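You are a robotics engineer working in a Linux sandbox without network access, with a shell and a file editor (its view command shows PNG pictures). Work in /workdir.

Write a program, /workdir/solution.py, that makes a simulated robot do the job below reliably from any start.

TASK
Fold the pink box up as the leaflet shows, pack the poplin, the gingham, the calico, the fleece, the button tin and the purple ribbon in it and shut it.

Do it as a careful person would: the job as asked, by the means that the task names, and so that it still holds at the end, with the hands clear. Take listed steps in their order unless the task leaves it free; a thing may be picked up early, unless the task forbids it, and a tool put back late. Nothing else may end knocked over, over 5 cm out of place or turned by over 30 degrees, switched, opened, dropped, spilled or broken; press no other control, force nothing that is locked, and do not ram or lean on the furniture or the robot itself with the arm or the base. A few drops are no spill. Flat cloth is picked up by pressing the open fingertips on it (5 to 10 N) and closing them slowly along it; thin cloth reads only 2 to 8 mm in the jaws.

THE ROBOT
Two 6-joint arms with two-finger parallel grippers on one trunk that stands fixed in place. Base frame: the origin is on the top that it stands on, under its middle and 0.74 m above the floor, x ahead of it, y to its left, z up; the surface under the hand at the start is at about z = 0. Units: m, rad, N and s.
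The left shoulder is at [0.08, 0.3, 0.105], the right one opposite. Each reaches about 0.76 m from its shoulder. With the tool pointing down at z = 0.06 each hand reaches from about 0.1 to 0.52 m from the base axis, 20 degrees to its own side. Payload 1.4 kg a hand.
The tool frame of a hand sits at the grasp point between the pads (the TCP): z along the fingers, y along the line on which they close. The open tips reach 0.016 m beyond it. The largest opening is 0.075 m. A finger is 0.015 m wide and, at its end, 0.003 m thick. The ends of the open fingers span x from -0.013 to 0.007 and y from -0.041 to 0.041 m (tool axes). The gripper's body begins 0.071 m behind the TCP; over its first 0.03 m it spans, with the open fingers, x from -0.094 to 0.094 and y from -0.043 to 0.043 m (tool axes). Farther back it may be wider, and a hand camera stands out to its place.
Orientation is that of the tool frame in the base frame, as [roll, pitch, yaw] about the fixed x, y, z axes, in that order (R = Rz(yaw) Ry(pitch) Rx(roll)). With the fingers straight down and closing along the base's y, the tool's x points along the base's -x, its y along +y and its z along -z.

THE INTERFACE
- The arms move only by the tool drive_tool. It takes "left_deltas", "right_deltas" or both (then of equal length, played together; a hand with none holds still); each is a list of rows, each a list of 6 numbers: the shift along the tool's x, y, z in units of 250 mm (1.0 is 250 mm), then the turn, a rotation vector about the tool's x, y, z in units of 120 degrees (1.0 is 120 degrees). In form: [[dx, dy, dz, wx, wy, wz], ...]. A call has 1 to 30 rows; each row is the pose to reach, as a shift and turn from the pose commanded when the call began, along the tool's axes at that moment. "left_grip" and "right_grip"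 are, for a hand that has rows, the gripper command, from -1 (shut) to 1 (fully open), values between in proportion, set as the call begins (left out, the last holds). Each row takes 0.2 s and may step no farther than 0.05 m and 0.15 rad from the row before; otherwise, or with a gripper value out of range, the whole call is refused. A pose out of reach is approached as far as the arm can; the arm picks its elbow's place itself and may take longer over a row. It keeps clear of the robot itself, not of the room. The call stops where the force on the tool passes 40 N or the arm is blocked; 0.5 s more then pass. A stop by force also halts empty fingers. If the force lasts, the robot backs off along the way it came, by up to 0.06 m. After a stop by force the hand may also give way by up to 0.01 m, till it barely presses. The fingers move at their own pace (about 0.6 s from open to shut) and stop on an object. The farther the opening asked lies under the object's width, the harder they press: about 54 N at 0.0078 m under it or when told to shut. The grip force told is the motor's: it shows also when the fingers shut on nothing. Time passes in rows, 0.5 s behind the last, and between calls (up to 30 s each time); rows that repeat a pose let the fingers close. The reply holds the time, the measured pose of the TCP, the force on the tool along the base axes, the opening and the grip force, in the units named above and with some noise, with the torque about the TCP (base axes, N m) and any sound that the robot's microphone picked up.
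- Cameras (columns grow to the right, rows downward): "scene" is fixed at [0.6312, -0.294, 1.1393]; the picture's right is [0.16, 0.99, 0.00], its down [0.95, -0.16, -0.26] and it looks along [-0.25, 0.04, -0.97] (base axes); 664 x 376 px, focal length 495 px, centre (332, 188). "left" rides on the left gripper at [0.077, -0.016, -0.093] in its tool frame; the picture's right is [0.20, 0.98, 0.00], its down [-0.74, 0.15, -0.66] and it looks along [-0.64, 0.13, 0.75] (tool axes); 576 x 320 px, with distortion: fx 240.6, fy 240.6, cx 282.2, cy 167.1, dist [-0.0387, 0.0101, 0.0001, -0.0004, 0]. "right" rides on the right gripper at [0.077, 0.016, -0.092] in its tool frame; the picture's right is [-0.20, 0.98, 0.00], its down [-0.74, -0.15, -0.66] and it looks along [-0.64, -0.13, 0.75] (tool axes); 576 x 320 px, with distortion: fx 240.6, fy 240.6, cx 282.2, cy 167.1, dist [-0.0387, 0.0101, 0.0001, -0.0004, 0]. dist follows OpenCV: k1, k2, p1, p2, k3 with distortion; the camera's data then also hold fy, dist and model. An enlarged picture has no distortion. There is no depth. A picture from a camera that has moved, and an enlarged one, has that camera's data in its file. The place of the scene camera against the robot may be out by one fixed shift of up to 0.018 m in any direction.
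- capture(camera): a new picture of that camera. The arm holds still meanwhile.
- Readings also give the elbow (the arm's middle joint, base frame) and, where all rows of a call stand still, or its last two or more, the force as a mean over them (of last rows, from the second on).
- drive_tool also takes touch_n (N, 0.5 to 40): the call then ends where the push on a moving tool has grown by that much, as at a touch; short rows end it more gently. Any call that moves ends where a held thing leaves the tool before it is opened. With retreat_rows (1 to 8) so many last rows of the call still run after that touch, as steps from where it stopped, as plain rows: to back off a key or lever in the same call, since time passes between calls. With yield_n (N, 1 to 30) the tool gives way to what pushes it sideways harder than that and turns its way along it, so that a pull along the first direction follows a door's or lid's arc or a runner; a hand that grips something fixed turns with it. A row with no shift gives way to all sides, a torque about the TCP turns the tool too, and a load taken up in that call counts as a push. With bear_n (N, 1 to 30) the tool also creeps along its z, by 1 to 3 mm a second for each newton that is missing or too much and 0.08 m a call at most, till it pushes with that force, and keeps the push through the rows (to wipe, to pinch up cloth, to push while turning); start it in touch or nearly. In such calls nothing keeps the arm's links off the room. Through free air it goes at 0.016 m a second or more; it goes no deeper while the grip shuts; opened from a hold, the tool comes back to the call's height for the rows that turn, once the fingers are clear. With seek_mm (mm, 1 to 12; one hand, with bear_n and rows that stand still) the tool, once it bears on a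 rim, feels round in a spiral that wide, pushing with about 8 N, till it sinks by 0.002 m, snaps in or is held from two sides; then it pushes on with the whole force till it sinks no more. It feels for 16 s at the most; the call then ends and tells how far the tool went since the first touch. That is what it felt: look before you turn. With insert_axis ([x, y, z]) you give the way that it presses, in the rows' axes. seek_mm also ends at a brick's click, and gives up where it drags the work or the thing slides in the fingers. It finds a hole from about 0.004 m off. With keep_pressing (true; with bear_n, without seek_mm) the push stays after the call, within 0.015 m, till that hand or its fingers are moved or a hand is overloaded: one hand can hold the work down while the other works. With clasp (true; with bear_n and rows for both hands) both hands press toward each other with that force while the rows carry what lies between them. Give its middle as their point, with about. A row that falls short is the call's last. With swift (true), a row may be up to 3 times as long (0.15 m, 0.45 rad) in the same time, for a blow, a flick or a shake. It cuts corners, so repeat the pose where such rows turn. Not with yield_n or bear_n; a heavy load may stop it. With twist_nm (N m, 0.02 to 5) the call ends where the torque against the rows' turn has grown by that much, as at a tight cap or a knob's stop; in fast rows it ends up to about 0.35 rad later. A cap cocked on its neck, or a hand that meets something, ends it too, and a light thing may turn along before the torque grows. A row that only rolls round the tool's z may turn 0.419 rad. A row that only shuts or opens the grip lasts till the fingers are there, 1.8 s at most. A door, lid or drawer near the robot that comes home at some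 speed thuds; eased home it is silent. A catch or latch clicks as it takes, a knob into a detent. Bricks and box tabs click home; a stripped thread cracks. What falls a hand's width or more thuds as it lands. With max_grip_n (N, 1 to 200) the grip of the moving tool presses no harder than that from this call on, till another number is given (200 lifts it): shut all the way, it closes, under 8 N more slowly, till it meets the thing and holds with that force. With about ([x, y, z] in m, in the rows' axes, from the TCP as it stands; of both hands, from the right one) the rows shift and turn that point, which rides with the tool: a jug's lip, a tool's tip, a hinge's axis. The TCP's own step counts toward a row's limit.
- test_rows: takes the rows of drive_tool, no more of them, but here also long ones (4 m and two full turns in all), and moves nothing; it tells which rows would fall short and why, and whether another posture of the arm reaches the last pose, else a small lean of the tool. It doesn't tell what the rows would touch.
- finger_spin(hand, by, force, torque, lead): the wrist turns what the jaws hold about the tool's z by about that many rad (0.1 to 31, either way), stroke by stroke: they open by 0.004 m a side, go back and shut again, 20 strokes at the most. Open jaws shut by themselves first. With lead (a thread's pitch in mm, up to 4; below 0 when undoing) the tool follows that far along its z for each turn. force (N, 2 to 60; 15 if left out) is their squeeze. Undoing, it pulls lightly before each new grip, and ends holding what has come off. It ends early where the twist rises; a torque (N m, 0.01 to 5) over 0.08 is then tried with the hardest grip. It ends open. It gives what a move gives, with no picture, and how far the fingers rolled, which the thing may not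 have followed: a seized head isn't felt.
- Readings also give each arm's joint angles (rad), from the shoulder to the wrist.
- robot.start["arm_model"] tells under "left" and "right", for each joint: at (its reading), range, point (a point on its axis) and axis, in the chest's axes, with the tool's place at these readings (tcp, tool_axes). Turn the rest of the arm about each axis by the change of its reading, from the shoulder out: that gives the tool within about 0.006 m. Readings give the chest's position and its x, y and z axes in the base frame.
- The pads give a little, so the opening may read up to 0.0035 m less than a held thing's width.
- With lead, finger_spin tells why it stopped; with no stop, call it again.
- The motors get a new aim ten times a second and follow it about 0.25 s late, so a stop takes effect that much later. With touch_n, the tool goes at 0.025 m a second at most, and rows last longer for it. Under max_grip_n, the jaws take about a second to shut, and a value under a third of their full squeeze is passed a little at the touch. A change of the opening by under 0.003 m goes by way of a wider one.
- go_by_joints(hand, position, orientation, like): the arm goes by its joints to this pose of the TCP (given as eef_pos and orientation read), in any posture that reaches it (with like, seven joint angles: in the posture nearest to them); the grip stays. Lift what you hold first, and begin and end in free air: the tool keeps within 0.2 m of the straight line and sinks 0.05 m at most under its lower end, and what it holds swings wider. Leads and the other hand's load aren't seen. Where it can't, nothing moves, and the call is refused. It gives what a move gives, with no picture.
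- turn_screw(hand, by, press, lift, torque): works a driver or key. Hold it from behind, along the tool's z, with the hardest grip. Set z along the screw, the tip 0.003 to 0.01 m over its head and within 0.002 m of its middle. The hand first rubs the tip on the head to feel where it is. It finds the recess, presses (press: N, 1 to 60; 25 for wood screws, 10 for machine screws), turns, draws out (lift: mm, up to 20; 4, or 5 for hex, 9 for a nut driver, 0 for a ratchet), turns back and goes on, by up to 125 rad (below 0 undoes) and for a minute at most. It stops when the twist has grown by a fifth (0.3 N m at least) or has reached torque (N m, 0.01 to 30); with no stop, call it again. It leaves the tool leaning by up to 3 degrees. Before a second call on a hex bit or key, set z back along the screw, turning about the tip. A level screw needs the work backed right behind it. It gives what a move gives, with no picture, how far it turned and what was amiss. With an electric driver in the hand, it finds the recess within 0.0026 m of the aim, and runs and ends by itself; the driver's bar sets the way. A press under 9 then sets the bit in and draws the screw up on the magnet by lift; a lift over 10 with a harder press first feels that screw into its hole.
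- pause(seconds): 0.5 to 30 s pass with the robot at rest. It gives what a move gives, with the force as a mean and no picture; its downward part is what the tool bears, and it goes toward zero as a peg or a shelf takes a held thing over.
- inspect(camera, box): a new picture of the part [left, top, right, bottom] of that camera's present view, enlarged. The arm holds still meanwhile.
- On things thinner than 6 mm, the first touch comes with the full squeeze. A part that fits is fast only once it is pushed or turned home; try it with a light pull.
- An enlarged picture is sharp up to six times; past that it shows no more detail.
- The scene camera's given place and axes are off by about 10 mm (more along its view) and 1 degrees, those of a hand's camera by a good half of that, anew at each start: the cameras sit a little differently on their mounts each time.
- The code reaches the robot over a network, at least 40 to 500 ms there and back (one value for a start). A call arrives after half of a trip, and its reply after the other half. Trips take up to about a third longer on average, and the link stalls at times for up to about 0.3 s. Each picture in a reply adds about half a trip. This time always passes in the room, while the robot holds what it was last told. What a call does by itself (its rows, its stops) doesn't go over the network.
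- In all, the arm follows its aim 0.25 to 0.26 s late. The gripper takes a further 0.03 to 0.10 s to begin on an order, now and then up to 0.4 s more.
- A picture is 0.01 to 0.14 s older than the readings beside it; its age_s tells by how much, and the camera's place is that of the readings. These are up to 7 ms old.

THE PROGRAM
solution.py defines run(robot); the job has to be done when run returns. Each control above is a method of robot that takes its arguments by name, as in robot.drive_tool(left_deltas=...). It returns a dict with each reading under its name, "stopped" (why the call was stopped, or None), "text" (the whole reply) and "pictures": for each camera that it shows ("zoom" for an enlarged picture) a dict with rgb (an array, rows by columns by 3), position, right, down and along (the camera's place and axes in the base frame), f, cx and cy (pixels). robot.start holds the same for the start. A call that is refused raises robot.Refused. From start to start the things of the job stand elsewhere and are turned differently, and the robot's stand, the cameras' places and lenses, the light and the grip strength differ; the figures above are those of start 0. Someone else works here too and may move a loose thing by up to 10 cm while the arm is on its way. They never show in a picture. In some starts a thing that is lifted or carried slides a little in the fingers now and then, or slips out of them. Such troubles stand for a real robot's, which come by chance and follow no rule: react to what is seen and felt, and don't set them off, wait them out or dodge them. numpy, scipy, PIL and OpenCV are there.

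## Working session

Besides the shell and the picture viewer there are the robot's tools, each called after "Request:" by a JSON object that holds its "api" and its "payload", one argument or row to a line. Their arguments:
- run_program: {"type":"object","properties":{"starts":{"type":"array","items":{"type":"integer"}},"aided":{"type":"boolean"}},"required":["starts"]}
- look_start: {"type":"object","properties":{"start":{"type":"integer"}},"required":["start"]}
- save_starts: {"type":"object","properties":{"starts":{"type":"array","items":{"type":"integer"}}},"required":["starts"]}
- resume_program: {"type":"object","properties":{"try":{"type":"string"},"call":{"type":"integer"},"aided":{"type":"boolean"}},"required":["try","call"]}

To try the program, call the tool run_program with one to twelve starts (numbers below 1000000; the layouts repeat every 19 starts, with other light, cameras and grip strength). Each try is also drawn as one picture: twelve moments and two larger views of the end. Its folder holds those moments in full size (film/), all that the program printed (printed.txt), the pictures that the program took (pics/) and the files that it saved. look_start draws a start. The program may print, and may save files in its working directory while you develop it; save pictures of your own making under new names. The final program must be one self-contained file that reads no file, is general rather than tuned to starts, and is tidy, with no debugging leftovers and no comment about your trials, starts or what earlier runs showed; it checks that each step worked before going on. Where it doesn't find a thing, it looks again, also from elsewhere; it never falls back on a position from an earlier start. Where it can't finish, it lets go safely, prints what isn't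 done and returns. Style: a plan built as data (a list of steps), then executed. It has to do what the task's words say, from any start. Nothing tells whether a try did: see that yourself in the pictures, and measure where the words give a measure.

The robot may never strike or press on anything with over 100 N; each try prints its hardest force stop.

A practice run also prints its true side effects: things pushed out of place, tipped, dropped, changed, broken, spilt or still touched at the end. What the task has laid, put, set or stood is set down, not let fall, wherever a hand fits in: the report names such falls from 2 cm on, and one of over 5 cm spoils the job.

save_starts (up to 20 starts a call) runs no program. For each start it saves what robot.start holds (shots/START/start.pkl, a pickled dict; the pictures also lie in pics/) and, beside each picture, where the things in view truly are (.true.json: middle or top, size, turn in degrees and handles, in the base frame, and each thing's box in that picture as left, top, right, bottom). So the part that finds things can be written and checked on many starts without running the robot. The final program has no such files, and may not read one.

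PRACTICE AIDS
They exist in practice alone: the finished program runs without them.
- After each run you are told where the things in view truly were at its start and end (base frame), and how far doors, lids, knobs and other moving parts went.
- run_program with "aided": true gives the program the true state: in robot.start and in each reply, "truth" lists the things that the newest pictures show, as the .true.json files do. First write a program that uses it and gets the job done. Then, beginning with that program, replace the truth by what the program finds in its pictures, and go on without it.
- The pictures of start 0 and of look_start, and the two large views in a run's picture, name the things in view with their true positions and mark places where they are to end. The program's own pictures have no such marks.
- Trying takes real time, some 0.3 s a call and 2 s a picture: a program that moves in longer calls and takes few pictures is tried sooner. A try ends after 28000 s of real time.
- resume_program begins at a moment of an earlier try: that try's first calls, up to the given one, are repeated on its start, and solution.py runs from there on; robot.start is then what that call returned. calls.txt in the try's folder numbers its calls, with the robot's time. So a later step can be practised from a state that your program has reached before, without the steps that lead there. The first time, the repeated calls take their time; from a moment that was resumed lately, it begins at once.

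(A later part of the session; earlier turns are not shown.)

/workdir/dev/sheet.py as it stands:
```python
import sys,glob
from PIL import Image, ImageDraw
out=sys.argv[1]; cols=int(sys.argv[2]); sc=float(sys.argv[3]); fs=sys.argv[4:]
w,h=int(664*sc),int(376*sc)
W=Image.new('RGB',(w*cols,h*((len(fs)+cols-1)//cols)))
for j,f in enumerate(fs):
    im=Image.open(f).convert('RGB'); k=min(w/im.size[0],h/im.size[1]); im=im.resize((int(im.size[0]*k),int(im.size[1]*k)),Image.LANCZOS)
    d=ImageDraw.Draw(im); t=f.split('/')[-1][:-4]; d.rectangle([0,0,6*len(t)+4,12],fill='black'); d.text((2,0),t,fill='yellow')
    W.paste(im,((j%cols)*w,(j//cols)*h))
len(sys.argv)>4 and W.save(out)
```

View /tmp/s.png

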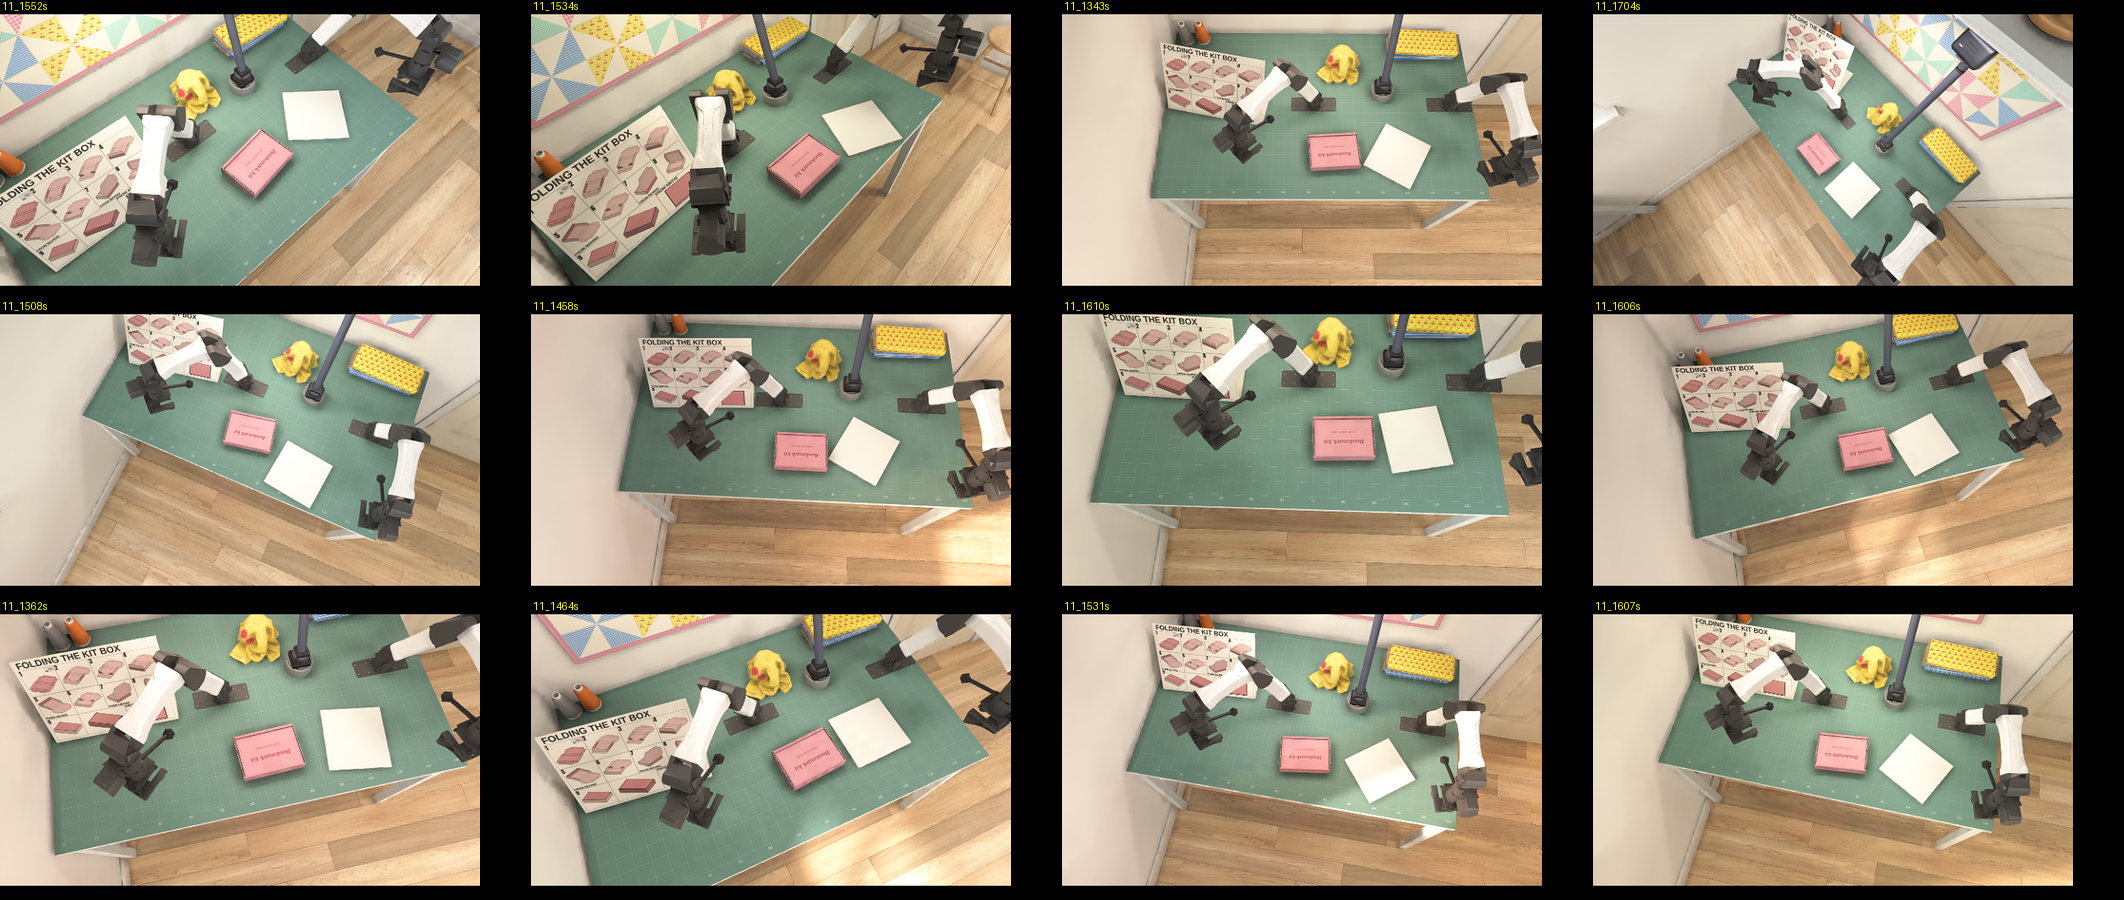

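```bash
cd /workdir && python3 dev/sheet.py /tmp/s2.png 4 1.0 runs/108_*/film/07_*.png; tail -n 3 runs/108_*/printed.txt | head -70; grep -nE "open\(|pickle|imwrite|\.save\(|truth" solution.py | head
```

```text
==> runs/108_start224/printed.txt <==
The box is folded, packed and shut.

==> runs/108_start225/printed.txt <==
Trying again to lift the left side: a move was cut short (stopped in row 5 (right hand): the force on the tool passed its limit at 40 N (the readings are from after the stop); the commanded pose is now the measured one).
The box is folded, packed and shut.

==> runs/108_start226/printed.txt <==
The box is folded, packed and shut.

==> runs/108_start227/printed.txt <==
The box is folded, packed and shut.

==> runs/108_start228/printed.txt <==
The box is folded, packed and shut.

==> runs/108_start229/printed.txt <==
The box is folded, packed and shut.

==> runs/108_start230/printed.txt <==
The box is folded, packed and shut.

==> runs/108_start231/printed.txt <==
The box is folded, packed and shut.

==> runs/108_start232/printed.txt <==
The box is folded, packed and shut.

==> runs/108_start233/printed.txt <==
The box is folded, packed and shut.

==> runs/108_start234/printed.txt <==
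The box is folded, packed and shut.

==> runs/108_start235/printed.txt <==
The box is folded, packed and shut.
```

View /tmp/s2.png

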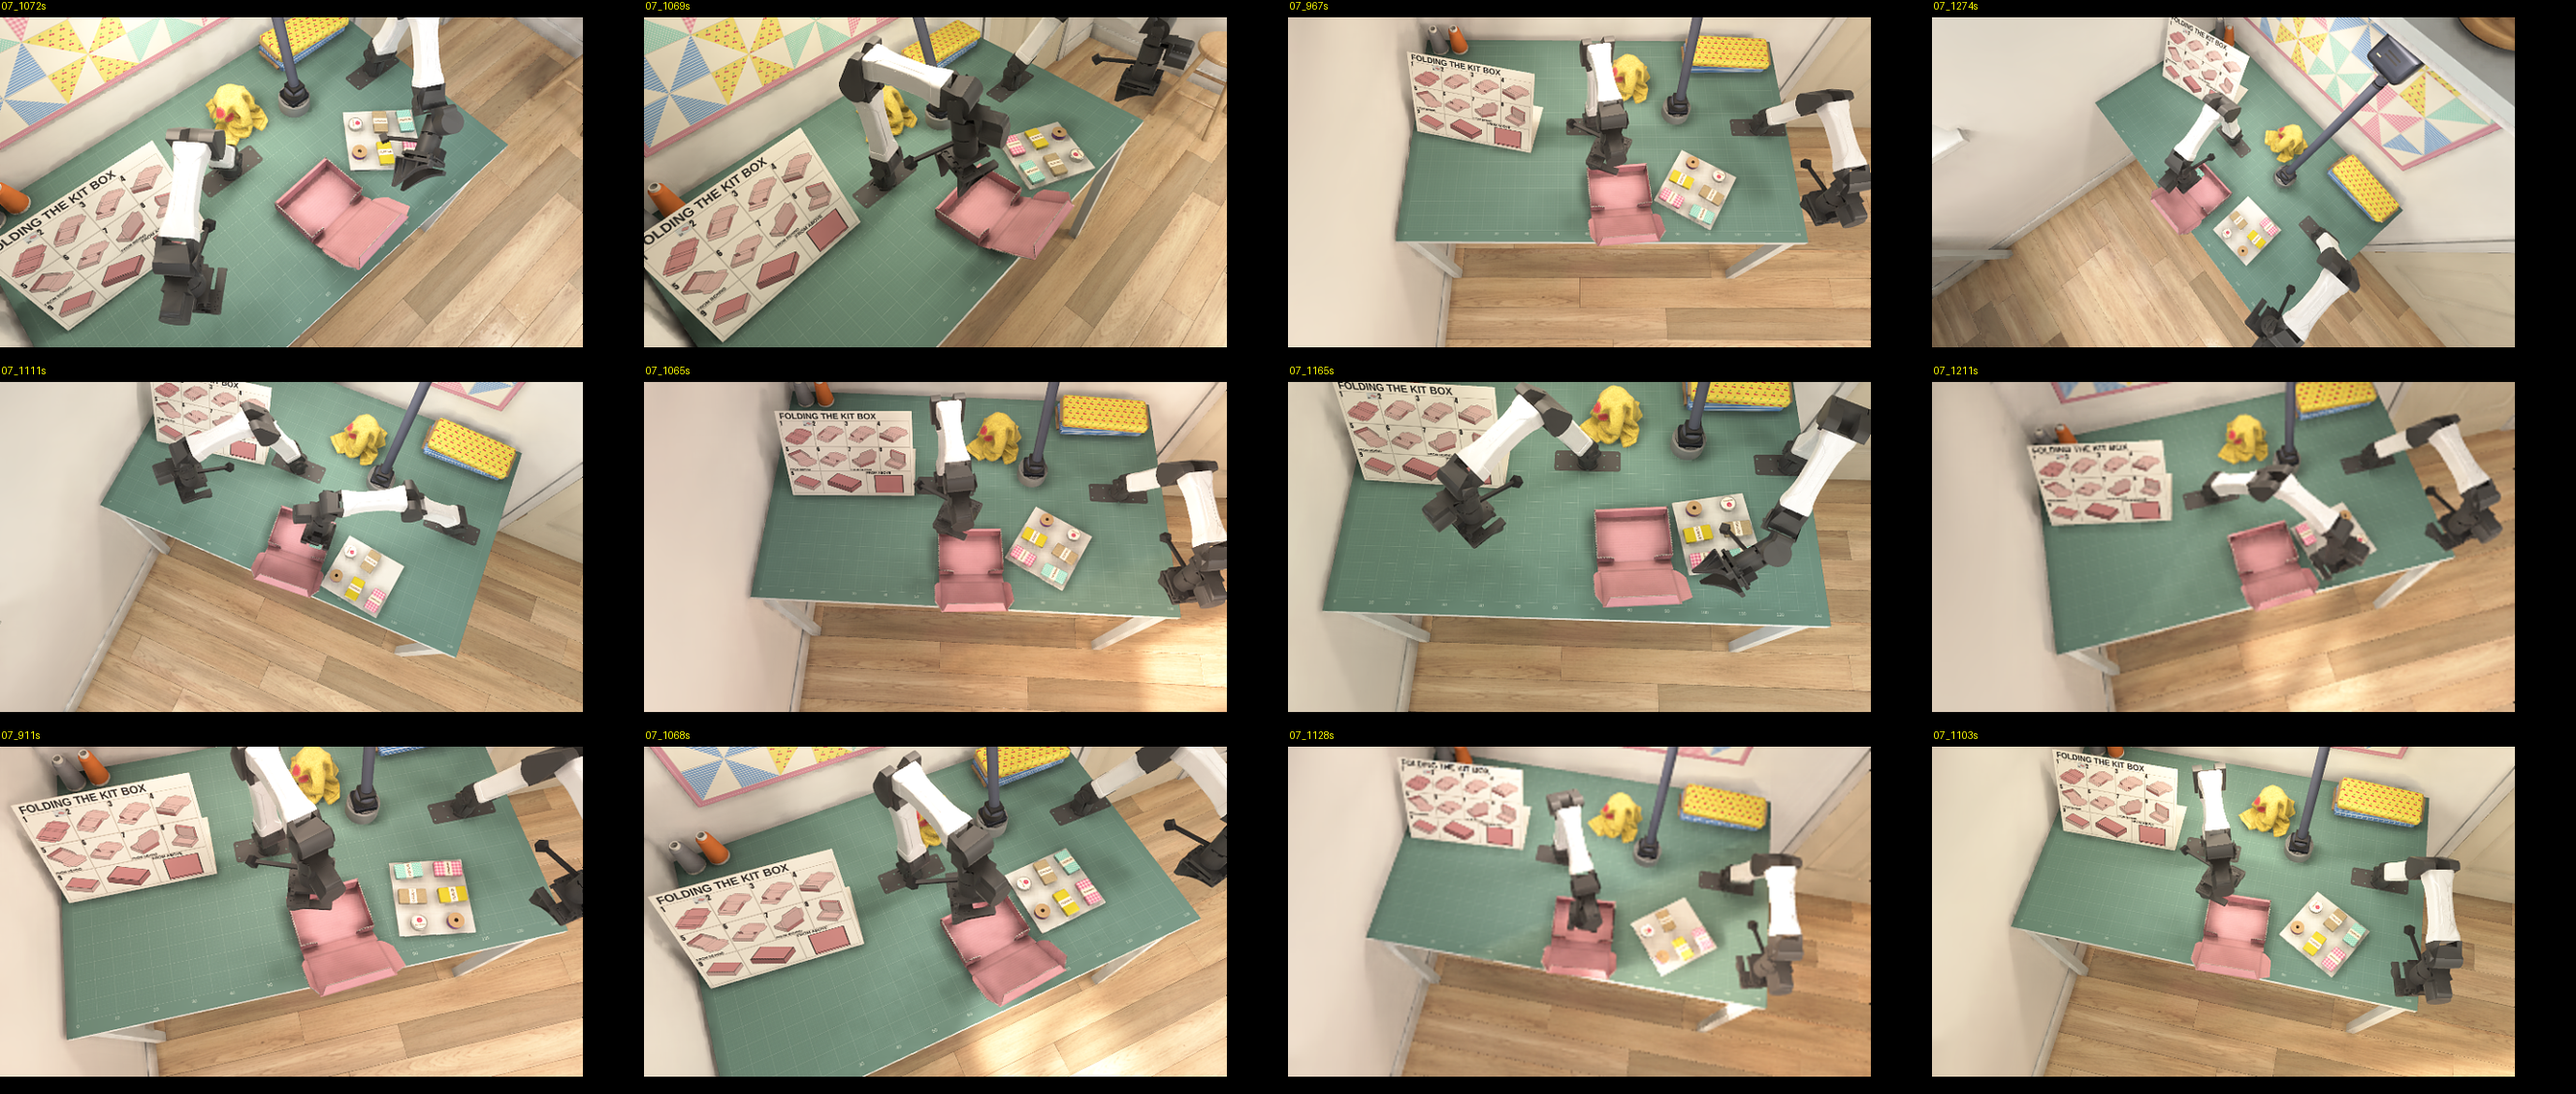

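```bash
cd /workdir && python3 dev/sheet.py /tmp/s3.png 4 1.0 runs/108_*/film/08_*.png
```

```text
(no output)
```

View /tmp/s3.png

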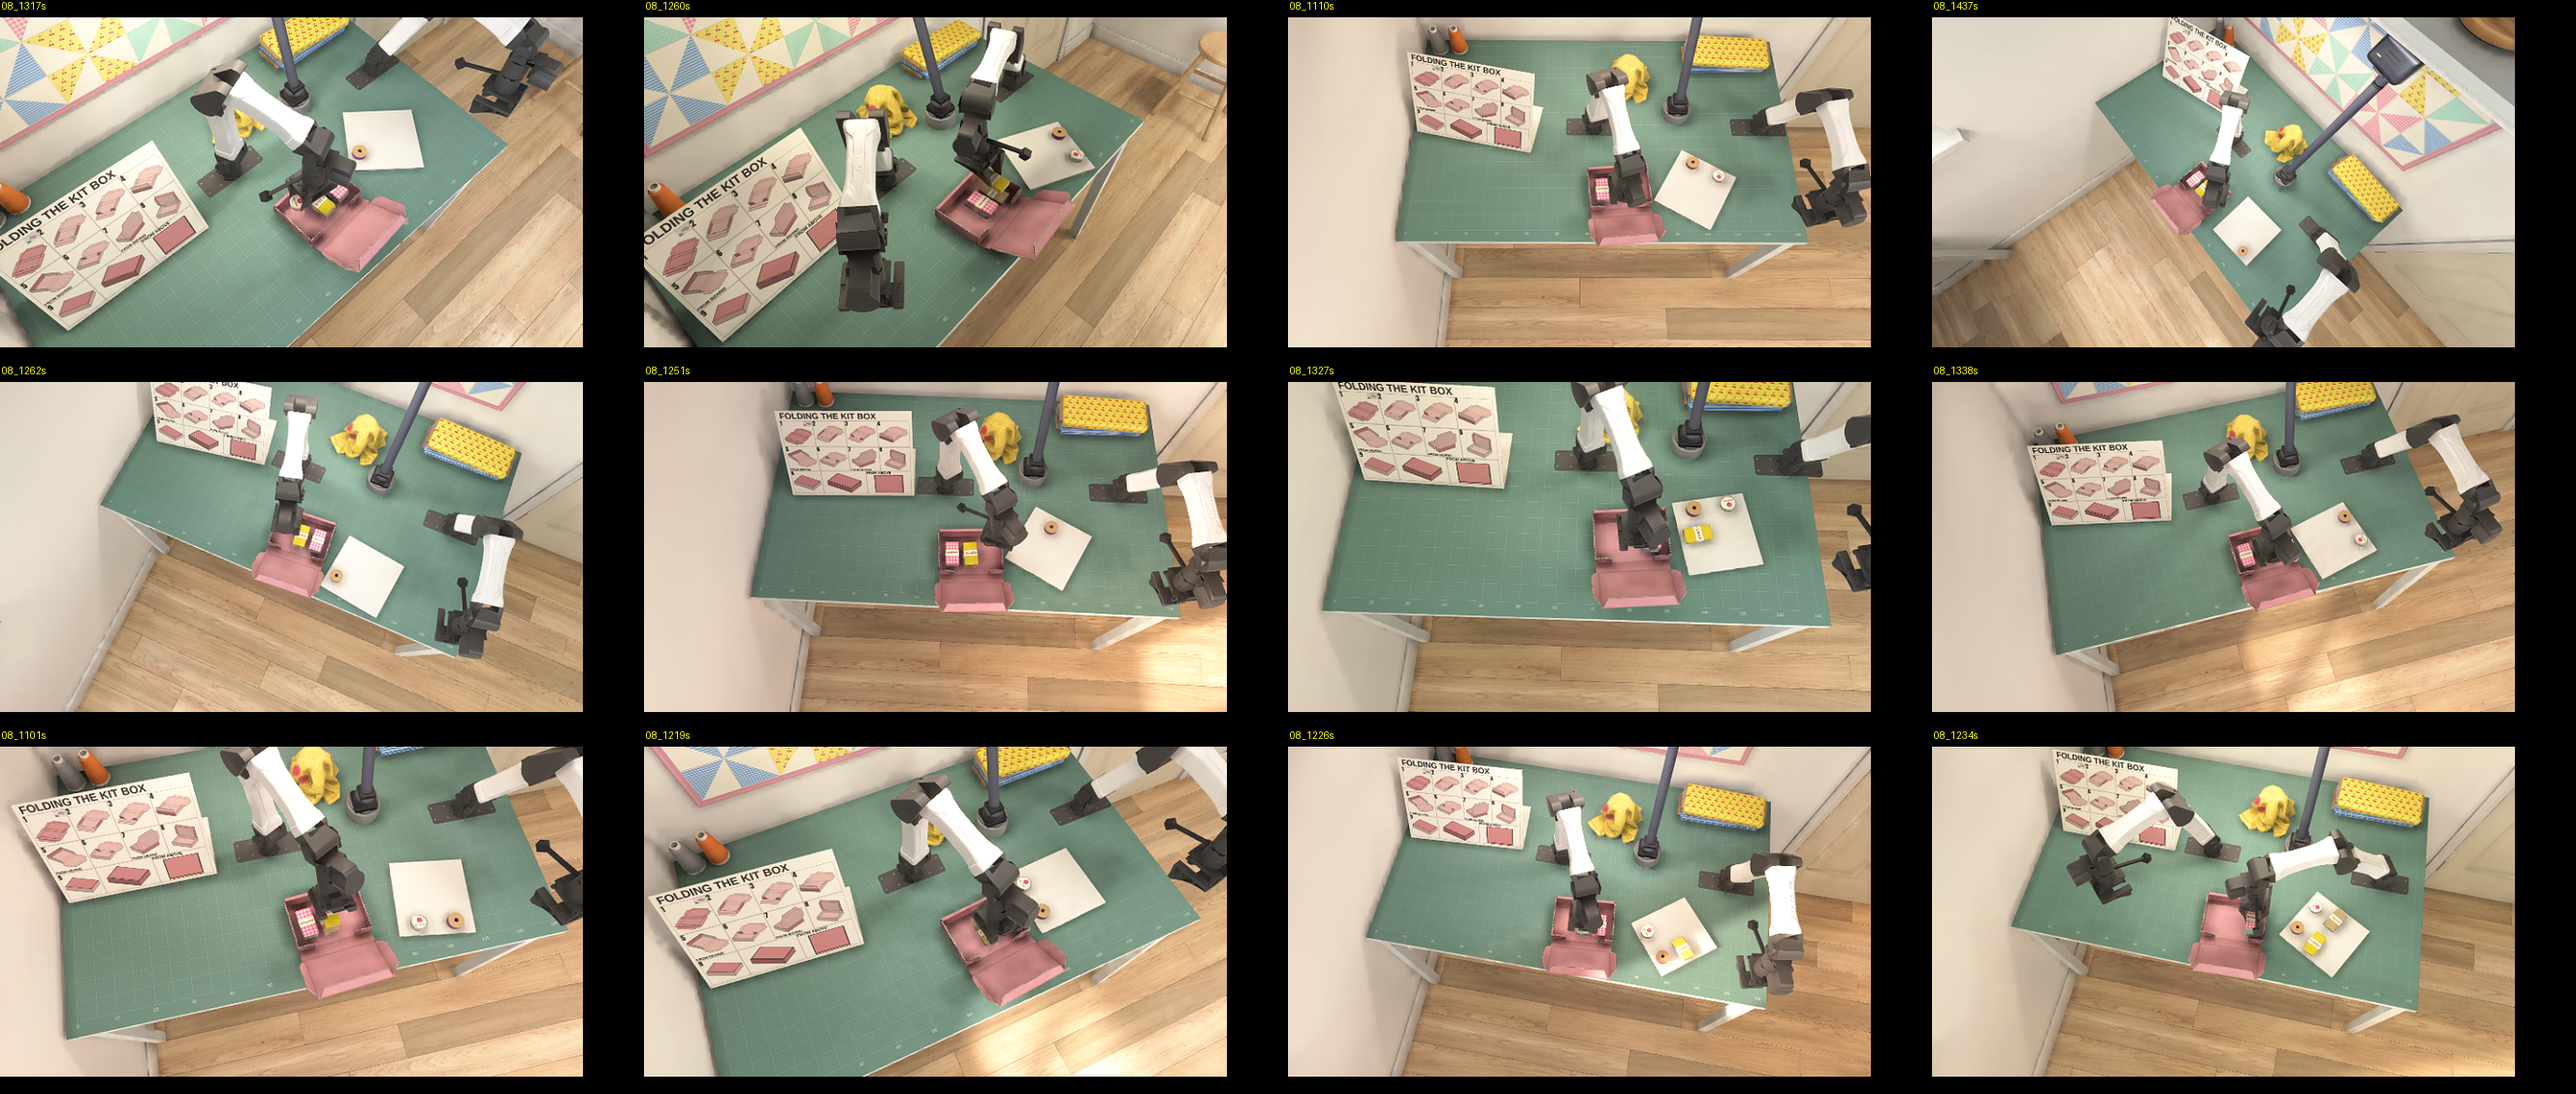

